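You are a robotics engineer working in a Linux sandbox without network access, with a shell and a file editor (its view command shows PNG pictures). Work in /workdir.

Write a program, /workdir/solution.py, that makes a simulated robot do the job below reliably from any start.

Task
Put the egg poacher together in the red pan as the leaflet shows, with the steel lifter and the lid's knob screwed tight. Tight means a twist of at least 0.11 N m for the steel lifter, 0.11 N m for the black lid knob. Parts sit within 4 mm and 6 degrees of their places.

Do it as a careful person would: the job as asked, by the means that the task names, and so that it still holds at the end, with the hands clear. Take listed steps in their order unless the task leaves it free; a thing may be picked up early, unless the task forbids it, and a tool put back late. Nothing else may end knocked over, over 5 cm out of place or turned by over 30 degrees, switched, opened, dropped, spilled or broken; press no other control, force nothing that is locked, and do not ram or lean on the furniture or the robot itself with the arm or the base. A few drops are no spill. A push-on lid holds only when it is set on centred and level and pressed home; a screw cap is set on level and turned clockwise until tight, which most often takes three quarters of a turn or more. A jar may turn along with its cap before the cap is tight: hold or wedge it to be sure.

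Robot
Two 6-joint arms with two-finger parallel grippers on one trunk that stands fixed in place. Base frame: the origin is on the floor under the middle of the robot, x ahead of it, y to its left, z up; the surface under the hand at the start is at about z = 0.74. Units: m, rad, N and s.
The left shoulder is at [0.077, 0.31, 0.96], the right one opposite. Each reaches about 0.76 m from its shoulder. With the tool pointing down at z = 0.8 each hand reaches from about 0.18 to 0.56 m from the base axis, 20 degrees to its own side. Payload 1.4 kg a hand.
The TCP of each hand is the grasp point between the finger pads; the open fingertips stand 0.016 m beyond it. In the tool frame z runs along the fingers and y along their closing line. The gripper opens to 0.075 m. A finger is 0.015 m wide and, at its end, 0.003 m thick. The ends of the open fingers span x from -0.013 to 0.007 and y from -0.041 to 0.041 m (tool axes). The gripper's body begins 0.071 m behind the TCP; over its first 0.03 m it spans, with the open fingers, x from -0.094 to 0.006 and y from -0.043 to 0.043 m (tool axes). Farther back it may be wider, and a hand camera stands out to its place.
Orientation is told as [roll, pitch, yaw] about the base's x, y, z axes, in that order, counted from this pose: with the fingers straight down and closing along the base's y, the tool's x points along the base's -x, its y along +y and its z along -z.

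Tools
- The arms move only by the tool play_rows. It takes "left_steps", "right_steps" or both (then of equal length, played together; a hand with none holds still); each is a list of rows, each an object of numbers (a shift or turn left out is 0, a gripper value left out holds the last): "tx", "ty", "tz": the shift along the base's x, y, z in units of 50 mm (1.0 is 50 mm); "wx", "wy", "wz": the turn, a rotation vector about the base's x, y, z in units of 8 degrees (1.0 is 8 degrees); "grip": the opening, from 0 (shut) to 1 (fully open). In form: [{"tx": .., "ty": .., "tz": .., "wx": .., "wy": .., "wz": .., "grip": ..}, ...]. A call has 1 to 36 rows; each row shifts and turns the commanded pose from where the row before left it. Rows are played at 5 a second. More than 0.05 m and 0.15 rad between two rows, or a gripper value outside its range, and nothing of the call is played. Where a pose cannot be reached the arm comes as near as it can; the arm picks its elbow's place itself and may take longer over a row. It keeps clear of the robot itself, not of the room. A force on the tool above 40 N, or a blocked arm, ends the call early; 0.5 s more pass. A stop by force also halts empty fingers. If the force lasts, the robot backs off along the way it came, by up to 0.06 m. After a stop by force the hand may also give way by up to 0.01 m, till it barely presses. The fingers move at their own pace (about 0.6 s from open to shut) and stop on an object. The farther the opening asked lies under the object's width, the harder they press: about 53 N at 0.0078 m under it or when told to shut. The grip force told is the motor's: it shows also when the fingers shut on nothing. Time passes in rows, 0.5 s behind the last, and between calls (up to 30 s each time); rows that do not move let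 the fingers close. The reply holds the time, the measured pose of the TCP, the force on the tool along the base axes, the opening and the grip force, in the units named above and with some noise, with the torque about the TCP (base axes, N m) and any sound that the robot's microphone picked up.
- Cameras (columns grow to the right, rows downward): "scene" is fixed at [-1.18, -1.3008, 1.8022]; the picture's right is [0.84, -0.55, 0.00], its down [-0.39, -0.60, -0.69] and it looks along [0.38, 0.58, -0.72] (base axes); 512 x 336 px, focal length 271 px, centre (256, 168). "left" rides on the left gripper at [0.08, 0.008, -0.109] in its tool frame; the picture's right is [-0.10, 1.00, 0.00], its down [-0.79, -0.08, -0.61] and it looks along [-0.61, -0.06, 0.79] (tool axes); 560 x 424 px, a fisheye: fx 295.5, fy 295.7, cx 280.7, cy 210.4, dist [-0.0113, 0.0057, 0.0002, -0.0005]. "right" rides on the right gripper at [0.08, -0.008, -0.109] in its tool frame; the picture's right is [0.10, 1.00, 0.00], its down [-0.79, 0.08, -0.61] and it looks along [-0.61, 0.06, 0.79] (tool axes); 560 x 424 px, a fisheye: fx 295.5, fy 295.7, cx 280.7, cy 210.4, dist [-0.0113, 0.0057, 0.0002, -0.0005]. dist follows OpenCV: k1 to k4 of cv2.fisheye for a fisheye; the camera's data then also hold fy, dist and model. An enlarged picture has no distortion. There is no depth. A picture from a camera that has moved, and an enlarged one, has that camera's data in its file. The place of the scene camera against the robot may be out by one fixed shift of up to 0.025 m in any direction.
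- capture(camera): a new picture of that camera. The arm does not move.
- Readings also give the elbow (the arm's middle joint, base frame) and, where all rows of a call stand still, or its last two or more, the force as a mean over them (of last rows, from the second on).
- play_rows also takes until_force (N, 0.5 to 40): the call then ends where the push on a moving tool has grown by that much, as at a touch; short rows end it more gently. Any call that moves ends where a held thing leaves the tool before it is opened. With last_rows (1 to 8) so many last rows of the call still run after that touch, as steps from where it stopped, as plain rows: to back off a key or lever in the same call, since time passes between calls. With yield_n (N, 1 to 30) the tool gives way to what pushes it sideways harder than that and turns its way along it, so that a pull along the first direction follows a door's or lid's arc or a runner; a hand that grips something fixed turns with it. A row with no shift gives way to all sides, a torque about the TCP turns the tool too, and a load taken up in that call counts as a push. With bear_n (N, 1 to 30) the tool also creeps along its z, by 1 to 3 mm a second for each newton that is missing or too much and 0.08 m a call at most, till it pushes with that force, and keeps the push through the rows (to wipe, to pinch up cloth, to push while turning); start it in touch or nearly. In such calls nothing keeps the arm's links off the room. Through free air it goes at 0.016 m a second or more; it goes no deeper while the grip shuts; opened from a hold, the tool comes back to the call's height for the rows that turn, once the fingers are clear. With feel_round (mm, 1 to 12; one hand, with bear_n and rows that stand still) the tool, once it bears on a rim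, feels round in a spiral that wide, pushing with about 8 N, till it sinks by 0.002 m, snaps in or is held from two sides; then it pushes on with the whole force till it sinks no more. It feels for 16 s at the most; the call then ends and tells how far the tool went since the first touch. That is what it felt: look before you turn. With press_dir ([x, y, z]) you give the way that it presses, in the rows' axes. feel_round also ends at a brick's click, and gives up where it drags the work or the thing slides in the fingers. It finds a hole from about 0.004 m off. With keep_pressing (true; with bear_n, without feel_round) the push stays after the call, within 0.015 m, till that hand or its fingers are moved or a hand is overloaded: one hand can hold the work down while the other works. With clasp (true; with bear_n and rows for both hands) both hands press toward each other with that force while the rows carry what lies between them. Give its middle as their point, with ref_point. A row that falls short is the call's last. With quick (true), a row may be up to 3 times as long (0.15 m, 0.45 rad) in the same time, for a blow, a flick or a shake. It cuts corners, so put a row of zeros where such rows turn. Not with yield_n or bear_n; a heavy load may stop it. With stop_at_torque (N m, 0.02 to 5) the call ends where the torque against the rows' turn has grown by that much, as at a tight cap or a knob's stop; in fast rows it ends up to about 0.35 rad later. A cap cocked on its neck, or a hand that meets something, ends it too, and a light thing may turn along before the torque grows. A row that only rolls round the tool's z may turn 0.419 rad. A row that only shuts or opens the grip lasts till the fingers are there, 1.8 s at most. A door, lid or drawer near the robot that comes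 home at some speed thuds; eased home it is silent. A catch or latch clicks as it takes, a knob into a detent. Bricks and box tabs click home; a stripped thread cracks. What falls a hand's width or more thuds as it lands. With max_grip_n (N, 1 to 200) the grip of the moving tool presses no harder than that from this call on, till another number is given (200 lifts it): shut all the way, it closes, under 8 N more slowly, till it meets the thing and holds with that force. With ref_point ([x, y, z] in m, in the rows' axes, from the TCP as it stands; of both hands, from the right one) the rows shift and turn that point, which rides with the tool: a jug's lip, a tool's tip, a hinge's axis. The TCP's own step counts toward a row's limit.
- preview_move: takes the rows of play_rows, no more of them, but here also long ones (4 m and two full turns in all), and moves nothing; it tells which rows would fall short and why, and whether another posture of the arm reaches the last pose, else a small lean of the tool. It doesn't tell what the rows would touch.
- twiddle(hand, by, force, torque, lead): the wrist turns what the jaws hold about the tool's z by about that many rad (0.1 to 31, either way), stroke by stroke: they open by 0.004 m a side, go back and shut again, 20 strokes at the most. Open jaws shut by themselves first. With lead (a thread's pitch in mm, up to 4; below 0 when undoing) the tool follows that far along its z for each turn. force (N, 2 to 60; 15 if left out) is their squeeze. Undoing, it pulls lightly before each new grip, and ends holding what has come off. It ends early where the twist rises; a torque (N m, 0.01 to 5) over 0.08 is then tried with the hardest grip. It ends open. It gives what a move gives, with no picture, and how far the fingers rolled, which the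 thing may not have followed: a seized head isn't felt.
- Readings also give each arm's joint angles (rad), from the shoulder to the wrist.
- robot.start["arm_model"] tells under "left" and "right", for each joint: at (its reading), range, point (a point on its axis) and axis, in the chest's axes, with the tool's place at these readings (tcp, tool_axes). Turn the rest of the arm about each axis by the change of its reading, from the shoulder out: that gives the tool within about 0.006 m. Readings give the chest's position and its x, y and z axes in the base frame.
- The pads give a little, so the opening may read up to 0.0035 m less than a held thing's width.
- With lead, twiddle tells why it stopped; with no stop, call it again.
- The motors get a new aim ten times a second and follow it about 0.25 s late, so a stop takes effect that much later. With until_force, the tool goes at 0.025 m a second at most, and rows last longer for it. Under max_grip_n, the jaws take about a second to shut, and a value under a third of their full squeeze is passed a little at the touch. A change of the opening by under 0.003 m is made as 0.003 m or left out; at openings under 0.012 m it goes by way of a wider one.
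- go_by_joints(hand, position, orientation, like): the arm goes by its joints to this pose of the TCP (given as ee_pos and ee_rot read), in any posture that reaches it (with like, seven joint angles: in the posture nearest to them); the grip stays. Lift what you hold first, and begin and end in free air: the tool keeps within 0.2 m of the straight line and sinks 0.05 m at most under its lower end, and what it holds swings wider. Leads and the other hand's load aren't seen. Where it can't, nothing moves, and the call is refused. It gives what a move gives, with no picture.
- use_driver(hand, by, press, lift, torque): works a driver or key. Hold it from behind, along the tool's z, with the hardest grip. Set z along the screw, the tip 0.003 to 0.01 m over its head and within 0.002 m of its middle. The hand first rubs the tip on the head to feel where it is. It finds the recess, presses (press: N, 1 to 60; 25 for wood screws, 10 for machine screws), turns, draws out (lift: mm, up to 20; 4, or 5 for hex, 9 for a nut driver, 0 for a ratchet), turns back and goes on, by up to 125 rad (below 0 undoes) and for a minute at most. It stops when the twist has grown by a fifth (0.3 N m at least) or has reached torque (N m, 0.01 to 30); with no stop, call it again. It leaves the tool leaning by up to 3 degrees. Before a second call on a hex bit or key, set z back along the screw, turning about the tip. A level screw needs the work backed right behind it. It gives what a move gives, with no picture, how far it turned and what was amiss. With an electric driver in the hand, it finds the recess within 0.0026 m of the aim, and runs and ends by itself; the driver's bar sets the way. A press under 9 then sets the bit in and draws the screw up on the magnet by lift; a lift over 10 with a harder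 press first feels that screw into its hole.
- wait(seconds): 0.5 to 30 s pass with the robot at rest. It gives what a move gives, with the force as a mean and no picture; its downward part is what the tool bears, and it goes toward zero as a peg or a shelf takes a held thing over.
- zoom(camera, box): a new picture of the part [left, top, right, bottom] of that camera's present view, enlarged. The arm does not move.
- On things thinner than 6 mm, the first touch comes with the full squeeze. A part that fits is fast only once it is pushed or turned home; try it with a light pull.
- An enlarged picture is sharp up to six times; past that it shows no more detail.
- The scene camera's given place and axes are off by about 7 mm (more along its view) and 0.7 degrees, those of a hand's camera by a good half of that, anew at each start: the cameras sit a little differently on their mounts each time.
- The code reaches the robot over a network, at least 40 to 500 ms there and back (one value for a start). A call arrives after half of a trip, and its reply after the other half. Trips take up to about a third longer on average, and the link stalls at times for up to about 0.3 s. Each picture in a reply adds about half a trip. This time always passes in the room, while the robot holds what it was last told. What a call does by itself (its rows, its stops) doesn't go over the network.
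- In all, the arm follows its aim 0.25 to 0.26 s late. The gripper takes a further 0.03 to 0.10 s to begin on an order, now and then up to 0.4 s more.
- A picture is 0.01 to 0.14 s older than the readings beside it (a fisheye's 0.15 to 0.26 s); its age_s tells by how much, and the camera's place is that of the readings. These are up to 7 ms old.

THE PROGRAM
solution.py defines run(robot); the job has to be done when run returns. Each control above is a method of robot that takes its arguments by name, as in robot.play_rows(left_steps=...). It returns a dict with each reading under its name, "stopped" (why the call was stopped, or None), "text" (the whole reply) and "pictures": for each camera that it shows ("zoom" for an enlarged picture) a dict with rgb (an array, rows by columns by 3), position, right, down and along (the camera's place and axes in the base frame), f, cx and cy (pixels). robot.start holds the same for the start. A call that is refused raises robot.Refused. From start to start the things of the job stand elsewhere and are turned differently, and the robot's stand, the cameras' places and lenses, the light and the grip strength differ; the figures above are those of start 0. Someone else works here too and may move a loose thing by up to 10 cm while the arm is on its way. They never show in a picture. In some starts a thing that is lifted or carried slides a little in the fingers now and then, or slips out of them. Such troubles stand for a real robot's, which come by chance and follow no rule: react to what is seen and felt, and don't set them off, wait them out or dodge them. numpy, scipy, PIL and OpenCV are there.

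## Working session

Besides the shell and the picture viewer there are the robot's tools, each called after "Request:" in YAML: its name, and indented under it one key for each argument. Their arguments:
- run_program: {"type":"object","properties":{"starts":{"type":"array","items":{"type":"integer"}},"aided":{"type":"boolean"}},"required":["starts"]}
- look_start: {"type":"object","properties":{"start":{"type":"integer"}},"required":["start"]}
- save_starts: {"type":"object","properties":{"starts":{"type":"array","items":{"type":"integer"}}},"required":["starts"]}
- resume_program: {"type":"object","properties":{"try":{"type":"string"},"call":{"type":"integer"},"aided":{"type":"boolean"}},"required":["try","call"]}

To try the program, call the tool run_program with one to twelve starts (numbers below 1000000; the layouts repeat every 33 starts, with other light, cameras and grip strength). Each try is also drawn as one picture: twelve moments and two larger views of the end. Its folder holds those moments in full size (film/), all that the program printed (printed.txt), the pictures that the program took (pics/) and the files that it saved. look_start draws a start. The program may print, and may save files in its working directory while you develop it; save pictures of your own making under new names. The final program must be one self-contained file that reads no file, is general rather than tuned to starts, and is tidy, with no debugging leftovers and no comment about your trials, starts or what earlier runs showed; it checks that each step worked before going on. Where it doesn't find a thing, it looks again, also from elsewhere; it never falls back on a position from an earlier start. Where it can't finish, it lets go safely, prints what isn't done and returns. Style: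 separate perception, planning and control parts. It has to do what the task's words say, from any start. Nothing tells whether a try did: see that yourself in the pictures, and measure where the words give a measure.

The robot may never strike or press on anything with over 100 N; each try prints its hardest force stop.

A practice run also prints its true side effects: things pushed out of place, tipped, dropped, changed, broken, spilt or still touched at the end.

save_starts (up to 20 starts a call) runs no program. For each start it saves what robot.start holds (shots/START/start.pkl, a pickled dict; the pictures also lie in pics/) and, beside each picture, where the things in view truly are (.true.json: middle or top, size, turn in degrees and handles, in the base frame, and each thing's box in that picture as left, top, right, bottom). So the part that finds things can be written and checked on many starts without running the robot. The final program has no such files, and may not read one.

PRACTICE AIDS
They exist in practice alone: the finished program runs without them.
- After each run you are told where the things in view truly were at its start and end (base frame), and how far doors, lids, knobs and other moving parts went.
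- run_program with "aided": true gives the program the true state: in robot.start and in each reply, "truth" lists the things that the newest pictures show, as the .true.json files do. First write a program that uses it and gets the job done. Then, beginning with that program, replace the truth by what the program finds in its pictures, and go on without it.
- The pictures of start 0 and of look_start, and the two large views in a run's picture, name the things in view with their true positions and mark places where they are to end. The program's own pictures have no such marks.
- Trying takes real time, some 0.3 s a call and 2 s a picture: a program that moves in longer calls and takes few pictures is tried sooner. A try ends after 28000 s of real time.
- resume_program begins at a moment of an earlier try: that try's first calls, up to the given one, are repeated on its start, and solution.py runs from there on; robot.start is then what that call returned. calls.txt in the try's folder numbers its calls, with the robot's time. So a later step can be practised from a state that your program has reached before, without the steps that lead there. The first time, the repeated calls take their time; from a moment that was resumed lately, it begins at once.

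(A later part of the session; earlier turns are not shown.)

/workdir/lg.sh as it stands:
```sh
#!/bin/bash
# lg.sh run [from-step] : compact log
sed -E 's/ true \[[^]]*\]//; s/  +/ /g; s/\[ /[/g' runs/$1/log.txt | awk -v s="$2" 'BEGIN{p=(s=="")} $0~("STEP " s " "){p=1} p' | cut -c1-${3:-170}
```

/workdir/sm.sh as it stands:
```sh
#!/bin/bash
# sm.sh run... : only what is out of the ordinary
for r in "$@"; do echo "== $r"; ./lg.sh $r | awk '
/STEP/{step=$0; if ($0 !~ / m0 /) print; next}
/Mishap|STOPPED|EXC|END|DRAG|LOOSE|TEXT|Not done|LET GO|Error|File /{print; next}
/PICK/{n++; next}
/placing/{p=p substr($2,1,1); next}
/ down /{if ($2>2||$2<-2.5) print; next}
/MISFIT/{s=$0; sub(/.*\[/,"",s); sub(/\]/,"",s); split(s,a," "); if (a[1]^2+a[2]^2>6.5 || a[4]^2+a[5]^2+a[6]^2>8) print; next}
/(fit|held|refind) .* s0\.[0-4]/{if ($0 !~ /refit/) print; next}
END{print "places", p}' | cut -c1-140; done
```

```bash
cd /workdir && cat src/g_control.py src/e_find.py; sed -n 128,200p src/b_parts.py; cat src/b_shapes.py
```

```text
# ======================================================================================
# Control
# ======================================================================================

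ROW_KEYS = ("tx", "ty", "tz", "wx", "wy", "wz")
ROW_UNITS = np.repeat([0.05, 8 * DEG], 3)
ROWS_IN_A_CALL = 36


class Hand:
    """One arm with its gripper and camera, told where the tool is truly to go."""

    def __init__(self, robot, side):
        self.robot, self.side, self.reply = robot, side, robot.start
        picture = robot.start["pictures"][side]
        self.model = ArmModel(side, inverse(self.read_pose) @ given_pose(picture))
        self.lens = View(picture, self.model, self.opening)
        self.push = 0.0  # the upward force that the arm is set to exert

    def reading(self, name):
        return np.array(self.reply[f"{self.side}_{name}"], float)

    @property
    def read_pose(self):
        turn = Rotation.from_euler("xyz", self.reading("ee_rot")).as_rotvec()
        return shift(self.reading("ee_pos")) @ rotate(turn) @ TOOL_DOWN

    @property
    def q(self):
        return joints_for(self.side, self.read_pose)

    @property
    def pose(self):
        return self.model.tool(self.q)

    @property
    def opening(self):
        return float(self.reading("grip_width"))

    @property
    def force(self):
        """The force on the tool beyond the one that it is set to bear."""
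        return self.reading("ft_force") + self.push * Z

    def ask(self, control, **arguments):
        try:
            return control(**arguments)
        except self.robot.Refused as refusal:
            raise Mishap(f"the robot refused a call: {refusal}") from refusal

    def play(self, rows, **options):
        """Plays rows; False if the torque asked for ended them. Any other early end is a mishap."""
        self.reply = self.ask(self.robot.play_rows, **{f"{self.side}_steps": rows}, **options)
        stopped = self.reply["stopped"]
        if stopped:
            self.push = 0.0
        if stopped and not ("stop_at_torque" in options and "torque grew" in stopped):
            raise Mishap(stopped)
        return not stopped

    def step(self, steps, opening=None, rest=1, **options):
        """Takes steps of the pose, a row for each, and rests for some rows."""
        rows = [dict(zip(ROW_KEYS, row)) for row in (np.reshape(steps, (-1, 6)) / ROW_UNITS).tolist()] + [{}] * rest
        if opening is not None:
            rows[0] = dict(rows[0], grip=opening / FULL_OPENING)
        return all(self.play(rows[k:k + ROWS_IN_A_CALL], **options) for k in range(0, len(rows), ROWS_IN_A_CALL))

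    def _aims(self, q, push):
        return forward(self.side, q + give(self.side, q, push * Z))

    def follow(self, path, pace=0.04, **options):
        """Goes along a finely divided path of joint angles, easing in and out; pace is the longest row."""
        aims = self._aims(path, self.push)
        steps = difference(aims[1:], aims[:-1])
        effort = np.maximum(length(steps[:, :3]) / pace, length(steps[:, 3:]) / min(0.13, 8 * pace))
        progress = np.r_[0, np.cumsum(effort + 1e-9)]
        count = int(progress[-1]) + 3
        speeds = np.minimum(np.minimum(np.arange(count), np.arange(count)[::-1]) + 1, 3)
        marks = np.r_[0, np.cumsum(speeds)] / speeds.sum() * progress[-1]
        aims = self._aims(np.stack([np.interp(marks, progress, joint) for joint in path.T], -1), self.push)
        return self.step(difference(aims[1:], aims[:-1]), **options)

    def glide(self, pose, pace=0.008, **options):
        """Goes to a pose in a straight line, or as near as the arm easily reaches."""
        line = nudged(self.pose, np.linspace(0, difference(pose, self.pose), 20))
        self.follow(np.r_[[self.q], self.model.nearest_joints(line[1:], 0.55)], pace, **options)

    def settle(self, pose, within=0.5 * MM):
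        """Makes up for friction and sag till the tool rests at the pose, or bears on something."""
        for _ in range(8):
            miss = difference(pose, self.pose)
            level, height, turn = length(miss[:2]) > within, abs(miss[2]) > 2 * within, length(miss[3:]) > 0.6 * DEG
            if not (level or height or turn) or length(self.force) > 4.5:
                break
            self.step([np.clip(miss * np.repeat([level, height, turn], [2, 1, 3]), -0.02, 0.02)])

    def approach(self, poses, within=0.5 * MM):
        """Goes from pose to pose, and comes to rest exactly at each; False if something holds it up."""
        for pose in poses:
            self.glide(pose)
            self.settle(pose, within)
            if self.pose[2, 3] - pose[2, 3] > 4 * MM and self.force[2] > 4.5:
                return False
        return True

    def withdraw(self, pose):
        """Goes up to a pose from where it presses on something, though the soft arm has to unbend first."""
        for _ in range(4):
            self.glide(pose, rest=2)
            if pose[2, 3] - self.pose[2, 3] < 4 * MM:
                break

    def drag(self, pose):
        """Goes to a pose against friction, and takes the strain off the soft arm there."""
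        lag = np.zeros(6)
        for _ in range(3):
            self.glide(pose, pace=0.004, rest=2)
            lag += difference(pose, self.pose)
        self.step([-lag / 3] * 3, rest=2)

    def touch_down(self, pose):
        """Lowers what is held to a pose and leaves its weight there; returns how far above the pose it rests."""
        self.glide(pose, pace=0.003)
        self.bear(-1.5)
        height = self.pose[2, 3] - pose[2, 3]
        self.bear(0.0)
        return height

    def bear(self, push):
        """Sets the soft arm to exert an upward force, with none sideways: to carry a weight or, below zero, to press."""
        change = difference(self._aims(self.q, push), self._aims(self.q, self.push))
        count = int(abs(push - self.push) / 3) + 1
        if push != self.push:
            self.push = push
            self.step([change / count] * count)

    def open_to(self, opening):
        self.play([{"grip": min(1.0, opening / FULL_OPENING)}])

    def squeeze(self, force):
        self.play([{"grip": 0.0}, {}, {}], max_grip_n=force)

    def capture(self):
        reply = self.ask(self.robot.capture, camera=self.side)
        return View(reply["pictures"][self.side], self.model, self.opening)

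    def zoom_on(self, centre, radius):
        """An enlarged picture of a ball."""
        camera = self.pose @ self.model.mount
        size = np.array(self.lens.rgb.shape[1::-1])
        half = np.clip(self.lens.f * radius / length(centre - place_of(camera)), 47, size[1] // 2)
        middle = np.clip(self.lens.project(centre, camera), half, size - half)
        box = [int(edge) for edge in np.r_[middle - half, middle + half]]
        reply = self.ask(self.robot.zoom, camera=self.side, box=box)
        return View(reply["pictures"]["zoom"], self.model, self.opening)


# ---- Finding things on the table -----------------------------------------------------

MAP_STEP = 2 * MM
MAP = level_grid(MAP_STEP, (0.0, 0.9), (-0.7, 0.84))


def map_cells(points):
    """The rows and columns of the map under these points."""
    cells = np.rint((points[..., :2] - MAP[0, 0, :2]) / MAP_STEP).astype(int)
    return tuple(np.moveaxis(np.clip(cells, 0, np.array(MAP.shape[:2]) - 1), -1, 0))


def pooled(views, z, feature, hiders=(), area=None, kind=np.float32):
    """A map of a feature of the pictures on the level z, within an area: its mean over those that see each spot."""
    total, count = np.zeros(MAP.shape[:2], kind), np.full(MAP.shape[:2], 0.5, np.float32)
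    for view in views:
        window = tuple(slice(*ends) for ends in map_cells(view.eye + np.array([[-0.45], [0.45]])))
        image, valid = top_view(view, MAP[window] + z * Z, hiders)
        valid = erode(valid, 5) & (True if area is None else area[window])
        total[window] += feature(image, valid) * valid
        count[window] += valid
    return total / count


def busyness(image, valid):
    """Large where edges of several directions lie close together, as on a small thing."""
    squares = squared_slopes(image) * valid
    edges = squares / np.sqrt(abs(squares) + 0.1)
    return blur(abs(edges), 4) - np.hypot(blur(edges.real, 4), blur(edges.imag, 4))


def peaks(response, count, spacing):
    """The cells of the highest local maxima of a map."""
    cells = np.argwhere((response == ndimage.maximum_filter(response, int(spacing / MAP_STEP))) & (response > 0))
    return cells[np.argsort(-response[tuple(cells.T)])[:count]]


def trace_guesses(shape, views, height, levels, yaws, allowed):
    """Upright poses at which the edges on the table match those that a large thing has at one height."""
    points, tangents = shape.outline(np.eye(4), 3 * Z)
    level = (abs(points[:, 2] - height) < 2 * MM) & (abs(tangents[:, 2]) < 0.1)
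    guesses = []
    for z in levels:
        edges = fft.fft2(pooled(views, z + height, edginess, kind=np.complex64))
        best, best_yaw = np.zeros((2, *MAP.shape[:2]), np.float32)
        for yaw in yaws:
            trace = np.zeros(MAP.shape[:2], np.complex64)
            cells = np.rint(transform(spin(Z, yaw), points[level])[:, :2] / MAP_STEP).astype(int)
            trace[tuple(cells.T)] = -np.exp(2j * (heading(tangents[level]) + yaw))
            response = blur(fft.ifft2(edges * fft.fft2(trace).conj()).real, 1)
            best_yaw[response > best] = yaw
            best = np.maximum(best, response)
        guesses += [shift(MAP[i, j] + z * Z) @ spin(Z, best_yaw[i, j]) for i, j in peaks(best * allowed, 3, 0.05)]
    return guesses


def views_of(shape, pose, views, others, count=5):
    """The nearest views that show a thing's middle."""
    if len(views) == 1:
        return views
    centre = shape.centre(pose)[None]
    showing = [view for view in views if shape.large and view.sees(transform(pose, shape.sparse)).mean() > 0.4
               or view.sees(centre)[0] and not any(o.shape.hides(o.pose, centre, view.eye)[0] for o in others)]
    return sorted(showing, key=lambda view: length(view.eye - centre[0]))[:count]


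def scan(shape, pose, views, offsets, count=2, spacing=5 * MM):
    """The few offsets of a pose at which a thing's outline best runs along the pictures' edges: merits and poses."""
    merits, found = np.zeros(len(offsets)), []
    for view in views:
        points, tangents = (array[::1 + len(array) // 50] for array in shape.outline(pose, view.eye))
        _, normals = view.edge_pixels(points, tangents)
        doubled = np.c_[normals[:, 1] ** 2 - normals[:, 0] ** 2, 2 * normals.prod(1)]
        uv = view.project(points + offsets[:, None])
        merits += ((sample(view.edges, uv) * doubled).sum(-1) * view.coloured_like(shape, uv)).mean(-1)
    for _ in range(count):
        best = offsets[merits.argmax()]
        found.append((merits.max(), shift(best) @ pose))
        merits[length((offsets - best)[:, :2]) <= spacing] = -np.inf
    return found


def spot_guesses(shape, spot, views):
    """The poses at rest near a spot, or a board's height above it, that best match the pictures' edges."""
    steps, guesses = np.arange(-20, 21, 2), []
    offsets, turns = lattice(steps, steps, (0, 5, 10)) * MM, 19.5 if len(views) > 1 else 29.5
    for lean in shape.tilts:
        poses = shape.resting(spot, spin(Z, around(1 + int(turns * np.sin(lean)))) @ spin(Y, lean))
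        found = [entry for pose in poses for entry in scan(shape, pose, views, offsets)]
        guesses += best_of(found, 1 + len(found) // (3 + 4 * len(views)) * 2)
    return guesses


def leanings(spacing, steepest):
    """Turns that lean an axis in all directions, about evenly spaced; the arguments are in degrees."""
    leans = np.arange(0, steepest + 1, spacing) * DEG
    return np.concatenate([spin(Z, around(1 + int(360 * np.sin(lean) / spacing))) @ spin(Y, lean) for lean in leans])


def lean_guesses(shape, centre):
    """The poses of a thing that leans anyhow with its middle about at a point."""
    middles = raised(shift(centre), np.array([[-10], [-2], [6]]) * MM)
    return np.concatenate(middles @ leanings(20, 180) @ shift(-shape.middle))


def fall_guesses(shape, spot, heights, views):
    """Poses that match the pictures' edges, of a thing that leans anyhow on whatever is round a spot, in groups."""
    steps, found, groups = np.arange(-84, 85, 4 if shape.large else 3), [], []
    offsets = lattice(steps, steps, [0]) * MM
    heights, (rows, columns) = cv2.dilate(heights, np.ones((3, 3))), map_cells(spot + offsets)
    for pose in shape.resting(spot, leanings(5, 40) if shape.large else leanings(22.5, 180)):
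        points = transform(pose, shape.sparse[::7])
        across = np.rint((points - spot)[:, :2] / MAP_STEP).astype(int)
        cells = (rows[:, None] + across[:, 0]) * MAP.shape[1] + columns[:, None] + across[:, 1]
        offsets[:, 2] = (heights.take(cells, mode="clip") - points[:, 2]).max(1) - 1 * MM
        found += scan(shape, pose, views, offsets, 5, 12 * MM)
    poses = np.array(best_of(found, len(found)))
    while len(poses) and len(groups) < (5 if shape in SCREWS else 2):
        near = length((shape.centre(poses) - shape.centre(poses[0]))[:, :2]) < shape.radius
        groups.append(poses[near][:8 if shape in SCREWS else 20])
        poses = poses[~near]
    return groups


def slide_guesses(shape, pose, tool):
    """The poses that a held thing may have slid or swung to between the fingers."""
    slides = lattice(np.arange(-6, 7) * (7.5 if shape.large else 15) * DEG, np.arange(2 if shape.large else 4) * 6 * MM)
    pads = tool @ shift(PAD)
    return list(shift(np.outer(-slides[:, 1], Z)) @ pads @ spin(Y, slides[:, 0]) @ inverse(pads) @ pose)


def best_spin(shape, pose, views, others, limit):
    """The pose turned about its own axis, within a limit, if its marks are clearly better found so."""
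    options, fine = [], np.arange(-2, 3) * 1.2 * DEG
    for angle in wrap(np.arange(0, shape.period, 6 * DEG), shape.period) if shape.marks and limit else ():
        if abs(angle) <= limit:
            evidence = Evidence(shape, pose @ spin(Z, angle), views, 8 * MM, others, marks_only=True)
            surplus = evidence.surplus(np.outer(fine, np.r_[0, 0, 0, axis_of(pose)]))
            options.append((surplus.max(), angle + fine[surplus.argmax()]) if angle else (surplus.max() + 4, 0.0))
    return pose @ spin(Z, best_of(options, 1)[0]) if options else pose


def best_fit(shape, guesses, views, others, spin_limit=np.pi):
    """The best pose that comes of several rough guesses, other than that of a known thing, and its score."""
    spread, rough, fine = np.repeat([5 * MM, min(12 * DEG, 8 * MM / shape.radius)], 3), [], []

    def is_new(pose):
        return all(length(other.centre - shape.centre(pose)) > 11 * MM for other in others if other.shape is shape)

    for pose in guesses:
        pose, score = fit(shape, pose, views_of(shape, pose, views, others), spread, others, (8 * MM, 4 * MM))
        rough += [(score, pose)] * is_new(pose)
    tried = []
    for pose in best_of(rough, 3):
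        if not any(apart(pose, p) < 4 * MM and axis_of(pose) @ axis_of(p) > 0.99 for p in tried):
            tried.append(pose)
            showing = views_of(shape, pose, views, others)
            pose = best_spin(shape, pose, showing, others, spin_limit)
            pose, score = fit(shape, pose, showing, spread, others, (4 * MM, 2 * MM))
            fine += [(pose, score)] * is_new(pose)
    return max(fine, key=lambda entry: entry[1], default=(None, 0))


class Shape:
    """A thing's shape as a set of solids. Its origin is the middle of its underside.

    Its marks are the solids that show how it is turned about z. It looks the same after a turn
    by its period (0 for any turn), and can lie at rest with the given tilts. Its sheets and its
    glass have no edges of their own, and glass hides nothing.
    """

    def __init__(self, name, solids, marks=(), period=0, tilts=(0,), weight=0.0, sheets=(), glass=()):
        self.name, self.solids, self.marks = name, [*solids, *marks], marks
        self.sheets, self.glass, self.weight = sheets, glass, weight
        self.period, self.tilts = period * DEG, np.array(tilts) * DEG
        rough = self.surface(6 * MM)
        self.middle = (rough.max(0) + rough.min(0)) / 2
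        self.radius = length(rough - self.middle).max()
        self.large = self.radius > 0.06

    def cloud(self):
        return self.surface(1.4 * MM)

    def sparse(self):
        return self.surface(self.radius / 12)

    def resting(self, spot, turn):
        """The pose with a given turn whose middle is over a spot and whose lowest point is as high as that."""
        centred = turn @ shift(-self.middle)
        return shift(spot - transform(centred, self.sparse)[..., 2:].min(-2) * Z) @ centred

    def centre(self, pose):
        return place_of(pose @ shift(self.middle))

    def surface(self, spacing):
        solids = (*self.solids, *self.sheets, *self.glass)
        return np.vstack([transform(solid.pose, solid.surface(spacing)) for solid in solids])

    def may_hide(self, pose, centre, radius, eye):
        """Whether the thing comes near the eye's line of sight to a ball."""
        ray, own = centre - eye, self.centre(pose) - eye
        return length(own - np.clip(own @ ray / (ray @ ray), 0, 1) * ray) < self.radius + radius

    def hides(self, pose, points, eye, own=False):
        hidden = np.zeros(len(points), bool)
        for solid in self.solids if own else (*self.solids, *self.sheets):
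            local = transform(inverse(pose @ solid.pose), np.r_[points, [eye]])
            hidden |= solid.hides(local[:-1], local[-1])
        return hidden

    def outline(self, pose, eye, marks_only=False):
        """The edges that an eye sees of the thing at a pose: points and directions."""
        points, tangents = [], []
        for solid in self.marks if marks_only else self.solids:
            whole = pose @ solid.pose
            own_points, own_tangents = solid.edges(transform(inverse(whole), eye[None])[0])
            points.append(transform(whole, own_points))
            tangents.append(own_tangents @ whole[:3, :3].T)
        points, tangents = np.vstack(points), np.vstack(tangents)
        shown = ~self.hides(pose, points, eye, own=True)
        return points[shown], tangents[shown]


def stud(foot, top):
    return Lathe([(3, foot, ROUND), (3, top - 1, ROUND), (2.2, top, ROUND), (0, top, UNSEEN)], 2.5)


def pan_handle(end):
    bars = (((97, 30), (113, 30)), ((122, 19), (122, -19)), ((97, -30), (113, -30)))
    return [rod((end * a[0], a[1], 54.7), (end * b[0], b[1], 54.7), 4.8, 4) for a, b in bars]


LEDGE, RIM, PLATE_TOP, FLANGE, LID_LIP, LID_TOP = np.array([40, 67.5, 1.6, 27, 6.5, 29]) * MM
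HOLES = circle(around(4) + np.pi / 4) * 50.1 * MM
CUP_SEATS = shift(HOLES + (PLATE_TOP - FLANGE) * Z) @ spin(Z, heading(HOLES))  # on the plate, with the tabs outward

PAN = Shape("pan", [
    Lathe([(0, 0, UNSEEN), (80.7, 1, ROUND), (82.7, 3, ROUND), (82.7, 36.6, UNSEEN), (92.3, 36.6, ROUND),
           (96, 66.5, SHARP), (95.5, 67.5, UNSEEN), (91.5, 67.5, SHARP), (89.8, 39.5, UNSEEN),
           (80.2, 39.5, SHARP), (80.2, 2.4, UNSEEN), (0, 2.4, UNSEEN)], 9)],
    marks=pan_handle(1) + pan_handle(-1), period=180)
HANDLES = np.array([(122, 0, 59), (-122, 0, 59)]) * MM
PLATE = Shape("cup plate", [
    Lathe([(82, 0, UNSEEN), (88.6, 0, ROUND), (88.6, 1.6, SHARP), (82, 1.6, UNSEEN)], 8), stud(1.6, 16)],
    marks=[Lathe([(34, 1.6, UNSEEN), (29, 1.6, SHARP), (29, 0, ROUND), (34, 0, UNSEEN)], 6, shift(hole))
           for hole in HOLES],
    period=90, weight=1.5, sheets=[Sheet(82, 1.6, HOLES, 29)])
LIFTER = Shape("steel lifter", [
    Lathe([(0, 3, UNSEEN), (3.2, 3, UNSEEN), (3.2, 0, SHARP), (8.4, 0, SHARP), (9, 0.6, ROUND), (9, 15.5, SHARP),
           (12, 19, SHARP), (12, 32, ROUND), (11.4, 33.4, ROUND), (10, 34, ROUND), (0, 34, UNSEEN)], 2)],
    tilts=(0, 90, 180))
CUP_RIM = [(29, 27, SHARP), (32.5, 27, ROUND), (32.5, 29, SHARP), (26.4, 29, SHARP), (25.9, 27, UNSEEN)]
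CUP = Shape("cup", [
    Lathe([(0, 0, UNSEEN), (20.1, 0, SHARP), (22.1, 2, ROUND), *CUP_RIM[:-1], (20, 2, UNSEEN), (0, 2, UNSEEN)], 4)],
    marks=[Block((27.6, -7.8, 29), (30.5, 7.8, 45.6), 1.6, 1.6)], period=360, tilts=(0, 68, 20, 165))
TAB = np.array([29, 0, 38]) * MM
LID = Shape("glass lid", [
    Lathe([(85, 0, UNSEEN), (88, 0, ROUND), (88, 6.5, UNSEEN), (97, 6.5, ROUND), (97, 9.4, SHARP),
           (85.3, 11, SHARP), (85, 0, UNSEEN)], 8),
    Lathe([(0, 27, UNSEEN), (16.1, 27, UNSEEN), (16.1, 29, SHARP), (0, 29, UNSEEN)], 3), stud(29, 43.4)],
    weight=3.3, glass=[Lathe([(85, 11, UNSEEN), (55, 21.5, UNSEEN), (16, 27, UNSEEN)], 8)])
KNOB = Shape("lid knob", [
    Lathe([(0, 0, UNSEEN), (11.3, 0, ROUND), (11.9, 0.6, ROUND), (11.9, 21.7, UNSEEN), (19.5, 21.7, ROUND),
           (20, 22.2, ROUND), (20, 31.4, ROUND), (19.2, 33.2, ROUND), (17.4, 34, ROUND), (0, 34, UNSEEN)], 2.5)],
    tilts=(0, 90, 70, 180))
SCREWS = (LIFTER, KNOB)
BOARD = Shape("board", [Block((-150, -150, 0), (150, 150, 10), 12, 20)], period=90)
LEAFLET = Shape("leaflet", [Block((0, -210, 0), (1, 210, 300), 12, pose=spin(Y, 30 * DEG))], period=360)
```

```bash
cd /workdir && cat t76.py; cat t54.py; cat t71.py; cat lib.py; cat ed.py; ls runs | tail -20
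```

```text
from lib import *
for d in sorted(glob.glob('runs/03[2569]_*')+glob.glob('runs/04*')):
    L=pickle.load(open(d+'/log.pkl','rb')); P=[]; 
    for e in L:
        t=e.get('truth')
        if t and 'red poacher pan' in t: P.append(t['red poacher pan'][0]['centre'][:2])
    txt=open(d+'/printed.txt').read()
    if P: print(d[5:],((P[-1]-P[0])*1000).round(),'slides',txt.count('DRAGGED'),end='; ')
from t43 import *
def replay(d,idx):
    L=pickle.load(open('runs/'+d+'/log.pkl','rb'))
    cal=[e for e in L if e['tag']=='cal'][-1]; models={s:ArmModel(s,*cal['models'][s]) for s in SIDES}
    for i in idx:
        e=L[i]; S=[x for x in L[:i] if x['tag'] in('state','mapped') and 'state' in x][-1]['state']; W=world_of(S)
        for t,p in zip(W.things,e['world']): t.pose=p
        v=View(dec(e['pic']),models[e['side']],e['opening']);v.place(models[e['side']],e['pose'])
        yield W,W.things[e['thing']],v,e
if __name__=='__main__':
  for W,th,v,e in replay(sys.argv[1],map(int,sys.argv[2:])):
    t=time.time(); s=W.refind(th,v); print(round(s,2),th.centre.round(3),yaw_of(th.pose)/DEG,tilt(th.pose)/DEG,'%.1fs'%(time.time()-t))
from lib import *
import lib
def variant(levels,yaws,keep,step=2,reach=20):
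    def sg(shape,spot,views):
        steps,guesses=np.arange(-reach,reach+1,step),[]
        if len(levels)>1: spot=np.r_[spot[:2],TABLE_Z]
        offsets=lattice(steps,steps,levels)*MM
        for lean in shape.tilts:
            poses=shape.resting(spot,spin(Z,around(1+int(yaws*np.sin(lean))))@spin(Y,lean))
            found=[entry for pose in poses for entry in scan(shape,pose,views,offsets)]
            guesses+=best_of(found,min(keep,1+len(found)//7*2))
        return guesses
    return sg
VAR={'src':spot_guesses,'now':variant((5,),19.5,99),'3lev':variant((0,5,10),19.5,99),'2lev30':variant((0,10),29.5,11),'2lev30k':variant((0,10),29.5,99)}
D=pickle.load(open('lifterzooms.pkl','rb'))
for name in sys.argv[1:]:
    lib.spot_guesses=VAR[name]; rng=np.random.default_rng(0); R=[]; t0=time.time()
    for d,i,e,m in D:
        model=ArmModel(e['side'],*m); v=View(dec(e['pic']),model,e['opening']);v.place(model,e['pose'])
        W=World()
        for t,p in zip(W.things,e['world']): t.pose=p
        true=e['items'][0][1]
        for k in range(2):
            c=LIFTER.centre(true); z=TABLE_Z+10*MM*k; ray=c-v.eye; spot=c+ray*((z+0.012-c[2])/ray[2])+np.r_[rng.uniform(-10,10,2),0]*MM; spot[2]=z
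            W.lifter.pose=LIFTER.resting(spot,spin(Z,rng.uniform(0,7))@spin(Y,90*DEG))
            s=W.refind(W.lifter,v); R.append(s>0.45 and length(W.lifter.centre-c)<6*MM and axis_of(W.lifter.pose)@axis_of(true)>0.97)
    print(name,sum(R),len(R),'%.1fs'%((time.time()-t0)/len(R)),[(D[k//2][0][5:],D[k//2][1]) for k in range(len(R)) if not R[k]],flush=True)
import glob,pickle,time,sys
exec(compile(''.join(open(f).read() for f in sorted(glob.glob('/workdir/src/*.py'))),'src','exec'))
np.set_printoptions(precision=2,suppress=True,linewidth=170)
_R=np.eye(4);_R[:3,:3]=Rotation.from_matrix(np.array([[0,1,0],[-0.7907,0,-0.6122],[-0.6122,0,0.7907]]).T).as_matrix()
MOUNT={h:shift((0.0801,s*0.0078,-0.1093))@spin(Z,s*np.radians(5.6))@_R for h,s in (('left',1),('right',-1))}
U6=np.repeat([MM,DEG],3)
def draw(view,items,size=None,crop=None):
    im=np.uint8(np.clip(255*(view.rgb/255)**0.75,0,255))[...,::-1].copy()
    k=2 if crop is None else 4
    im=cv2.resize(im,None,fx=k,fy=k,interpolation=cv2.INTER_CUBIC)
    for shape,pose in items:
        p,t=shape.outline(pose,view.eye); ok=view.sees(p)
        for (u,v),o in zip(view.project(p),ok): cv2.circle(im,(int(((u+.5)*k-.5)*8),int(((v+.5)*k-.5)*8)),20,(255,0,255) if o else (255,128,0),-1,cv2.LINE_AA,3)
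    if crop is not None:
        u,v=view.project(np.array(crop[0]))*k; r=crop[1]/length(np.array(crop[0])-view.eye)*view.f*k
        im=cv2.warpAffine(im,np.array([[1,0,r-u],[0,1,r-v]]),(int(2*r),int(2*r)))
    im=im[::-1,::-1]
    if size:
        s=size/max(im.shape[:2]); im=cv2.resize(im,None,fx=s,fy=s,interpolation=cv2.INTER_AREA)
        im=cv2.copyMakeBorder(im,0,size-im.shape[0],0,size-im.shape[1],0)
    return np.ascontiguousarray(im)
def sheet(ims,cols,name='v/a.png'):
    ims=list(ims)
    while len(ims)%cols: ims.append(ims[0]*0)
    cv2.imwrite(name,np.vstack([np.hstack(ims[i:i+cols]) for i in range(0,len(ims),cols)]))
def label(im,t): cv2.putText(im,t,(3,16),0,.55,(0,255,255),1,cv2.LINE_AA); return im
SH={s.name:s for s in (PAN,PLATE,LIFTER,CUP,LID,KNOB,BOARD)}
def dec(p): return dict(p,rgb=cv2.imdecode(p['rgb'],1)) if p['rgb'].ndim<3 else p
def load(d):
    L=pickle.load(open(d+'/log.pkl','rb'))
    cal=[e for e in L if e['tag']=='cal'][0]
    models={s:ArmModel(s,*cal['models'][s]) for s in SIDES}
    V=[]
    for e in L:
        if e['tag']=='survey':
            v=View(dec(e['pic']),models[e['side']],e['opening']);v.place(models[e['side']],e['pose']);V.append(v)
    for s in SIDES:
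        if any(v.side==s for v in V): balance([v for v in V if v.side==s])
    return V,models,L
def true_things(n):
    import json
    o={}
    for cam in ('scene','left','right'):
        for f in glob.glob('/workdir/shots/%d/**/*%s.true.json'%(n%33,cam),recursive=True):
            t=json.load(open(f)); t=t['things'] if isinstance(t,dict) else t
            for x in t: o[(x['name'],tuple(np.round(x.get('centre',[0,0,0]),2)))]=x
    return list(o.values())
def world(d):
    W=World(); P,W.table,W.cloth=pickle.load(open(d+'/world.pkl','rb'))
    for x,p in zip(W.things,P): x.pose=p
    return W
def gauge(W,t):
    a=[];b=[]
    for x,n in [(W.pan,'red poacher pan'),(W.plate,'cup plate'),(W.lid,'glass lid')]+[(c,'poaching cup') for c in W.cups]:
        c=x.shape.centre(x.pose); y=min(t[n],key=lambda y:length(c-y['centre'])); a.append(y['centre'][:2]); b.append(c[:2])
    M=cv2.estimateAffinePartial2D(np.array(a)*1000,np.array(b)*1000,method=cv2.LMEDS)[0]
    return lambda p:np.r_[M[:,:2]@p[:2]+M[:,2]/1000,p[2]]
def world_at(L,step=0):
    S=[e['state'] for e in L if e['tag']=='state' and e['state']['step']==step][0]; W=World()
    for t,p in zip(W.things,S['poses']): t.pose=p
    W.assembly={W.things[k]:p for k,p in S['asm'].items()}
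    W.table,W.cloth,W.rack=(np.unpackbits(m)[:W.table.size].reshape(W.table.shape)>0 for m in S['maps'])
    return W
def sub(f,a,b,n=1):
    p='/workdir/'+(f if '.' in f else 'src/'+f+'.py'); s=open(p).read()
    assert s.count(a)>=1, (f,a)
    assert n==0 or s.count(a)==n, (f,a,s.count(a))
    open(p,'w').write(s.replace(a,b))
def between(f,a,b,new):
    p='/workdir/'+(f if '.' in f else 'src/'+f+'.py'); s=open(p).read(); i=s.index(a); j=s.index(b,i) if b else len(s)
    open(p,'w').write(s[:i]+new+s[j:])
038_start51
038_start52
038_start53
038_start54
038_start55
039_start50
039_start51
039_start52
039_start53
039_start54
039_start56
039_start57
040_start66
040_start67
040_start68
040_start69
040_start70
040_start71
040_start72
040_start74
```

```bash
cd /workdir && export OMP_NUM_THREADS=1 OPENBLAS_NUM_THREADS=1 && sed -i "s/P.append(t\['red poacher pan'\]\[0\]\['centre'\]\[:2\])/P.append(np.array(t['red poacher pan'][0]['centre'][:2]))/" t76.py && python3 t76.py; echo; ./sm.sh 040_start72 | cut -c1-200 | tail -30; cat st.sh
```

```text
032_start15 [2. 0.] slides 0; 032_start16 [0. 0.] slides 0; 032_start17 [ 7. -9.] slides 0; 032_start18 [ 3. -3.] slides 0; 032_start19 [0. 1.] slides 0; 032_start21 [8. 0.] slides 0; 032_start28 [ 5. 26.] slides 0; 032_start30 [-4. 26.] slides 0; 035_start23 [ 0. -1.] slides 0; 035_start24 [ 3. -2.] slides 0; 035_start29 [0. 0.] slides 0; 035_start31 [ 8. 22.] slides 0; 035_start32 [0. 0.] slides 0; 035_start40 [ 5. -2.] slides 0; 035_start42 [ 2. -4.] slides 0; 035_start43 [ 2. -1.] slides 0; 035_start44 [-1.  1.] slides 0; 035_start45 [1. 2.] slides 0; 036_start22 [2. 2.] slides 0; 036_start26 [-1.  3.] slides 0; 036_start27 [ 2. -3.] slides 0; 036_start29 [ 4. -8.] slides 0; 036_start46 [ 5. -3.] slides 0; 036_start47 [-2.  1.]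 slides 0; 036_start48 [1. 1.] slides 0; 036_start49 [ 1. -2.] slides 0; 039_start50 [-11. -20.] slides 0; 039_start51 [0. 0.] slides 0; 039_start52 [-1.  1.] slides 0; 039_start53 [0. 0.] slides 0; 039_start54 [7. 0.] slides 0; 039_start56 [1. 0.] slides 0; 039_start57 [  8. -14.] slides 0; 040_start66 [ -2. -30.] slides 0; 040_start67 [ 2. -2.] slides 0; 040_start68 [13.  8.] slides 0; 040_start69 [  7. -14.] slides 0; 040_start70 [0. 0.] slides 0; 040_start71 [0. 1.] slides 0; 040_start72 [-11.  19.] slides 0; 040_start74 [0. 0.] slides 0; 
== 040_start72
Mishap: the fingers missed the steel lifter.
[130 205s] STEP 3 set the steel lifter on its stud m1 cpu 73 mem 413
 #72 fit steel lifter s0.04 moved [-4.2 3.5 1. -0. 0. -0.2] y12.4 t91.9 y69 t91 err [-69.3 -6.3 -0. ]
Mishap: the steel lifter isn't where it was expected.
[185 328s] STEP 4 set the steel lifter on its stud m2 cpu 129 mem 429
 DRAGGED [4.4 -1.9 -0. -0.7 -0.9 -0.3] F [-1.4 0.1 -1.3]
[1215 1872s] END cpu 264 mem 457
places gsgggsgsggssg
#!/bin/bash
# st.sh run from-step [lines]
./lg.sh $1 $2 | grep -E "STEP|Mishap|PICK|search|refind|DRAG|LET GO|Not done|EXC|STOPPED" | grep -vE "refind steel lifter s0\.[0-3]|search steel" | sed -E 's/ cpu.*//; s/ err .*//' | cut -c1-110 | head -${3:-30}
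```

```bash
cd /workdir && cat lg.sh; for r in 032_start28 032_start30 035_start31 039_start50 039_start57 040_start66 040_start68 040_start69 040_start72; do echo $r $(./lg.sh $r | grep -c DRAGGED); done; ./lg.sh 040_start72 | grep -B12 -A12 DRAGGED | cut -c1-170
```

```text
#!/bin/bash
# lg.sh run [from-step] : compact log
sed -E 's/ true \[[^]]*\]//; s/  +/ /g; s/\[ /[/g' runs/$1/log.txt | awk -v s="$2" 'BEGIN{p=(s=="")} $0~("STEP " s " "){p=1} p' | cut -c1-${3:-170}
032_start28 1
032_start30 1
035_start31 1
039_start50 1
039_start57 0
040_start66 1
040_start68 1
040_start69 0
040_start72 1
 #217 fit pan s0.72 moved [0.5 2.6 1.3 0.1 -0.4 -0.2] y-4.4 t0.4 y-93 t0 err [3.2 -10.4 0.9]
 approached [0.5 0.8 0.4 -0.1 0. 0.1] F [-0.2 0.6 0.1]
 #218 held glass lid s0.70 moved [-0.2 -0.1 0.3 0.1 0.1 -0. ] y39.7 t0.1 y-54 t0 err [3.7 -11.8 1.6]
 #219 fit pan s0.71 moved [0.4 -0.4 1. 0.2 -0.4 -0. ] y-4.4 t0.4 y-93 t0 err [3.6 -10.8 2. ]
 approached [-0.1 -0.2 0.4 0.1 0.1 0.1] F [0.6 -0.4 1.7]
 down -2.5 [0.8 -0.5 -1.2 0. 0.1 -0. ] F [0.3 -0.1 2.6]
 #220 fit pan s0.77 moved [-0.8 -1.4 -0.8 -0.1 0. -0.1] y-4.5 t0.1 y-93 t0 err [3.1 -12. 1.2]
 #221 fit glass lid s0.70 moved [0.2 -0.2 -0.7 -0.4 0.4 -0. ] y39.5 t0.5 y-55 t0 err [3.2 -12.8 0.2]
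 MISFIT glass lid [1. 1.2 0.1 -0.4 0.4 0. ]
[911 1386s] STEP 13 set the knob on its stud m0 cpu 243 mem 449
 #223 fit glass lid s0.81 moved [2.4 -1.2 -0.3 -0.1 -0.1 0. ] y-4.5 t0.1 y-55 t0 err [4.4 -15.3 -0.2]
 approached [-0.2 -0.3 -0.8 0. -0.3 0.1] F [-0.3 -0.7 0.9]
 DRAGGED [4.4 -1.9 -0. -0.7 -0.9 -0.3] F [-1.4 0.1 -1.3]
 #224 fit glass lid s0.81 moved [-0.6 0.5 -0.2 0.1 -0. 0. ] y-4.5 t0.1 y-59 t0 err [4.3 -13.5 -0.4]
 refit pan 5 0.77
 refit glass lid 5 0.65
 refit lid knob 5 0.68
[971 1491s] STEP 14 put the lid on m0 cpu 249 mem 449
 look_at glass lid left [0.377, 0.185, 1.031] q [-0.32 0.12 1.5 1.2 -0.03 -0.01]
 #248 fit pan s0.75 moved [-0.8 0.8 0.2 0.3 -0.1 -0.2] y-8.5 t0.3 y-97 t0 err [3.2 -13.5 -0.5]
 #249 fit glass lid s0.80 moved [-0.5 0.9 -0.1 0.4 0.7 -0. ] y-4.5 t0.1 y-59 t0 err [2.9 -13.7 -1.6]
 MISFIT glass lid [-0.4 0.6 -0. 0.1 0.1 -0. ]
[973 1496s] STEP 15 set the knob on its stud m0 cpu 250 mem 456
[973 1496s] PICK lid knob [0.527, 0.037, 0.759] y180 t179 cost 39.9
 #252 fit lid knob s0.74 moved [-0.1 -0.1 0.1 0. -0. 0. ] y180.0 t179.8 y-46 t180 err [-2.6 -13.1 -0.3]
```

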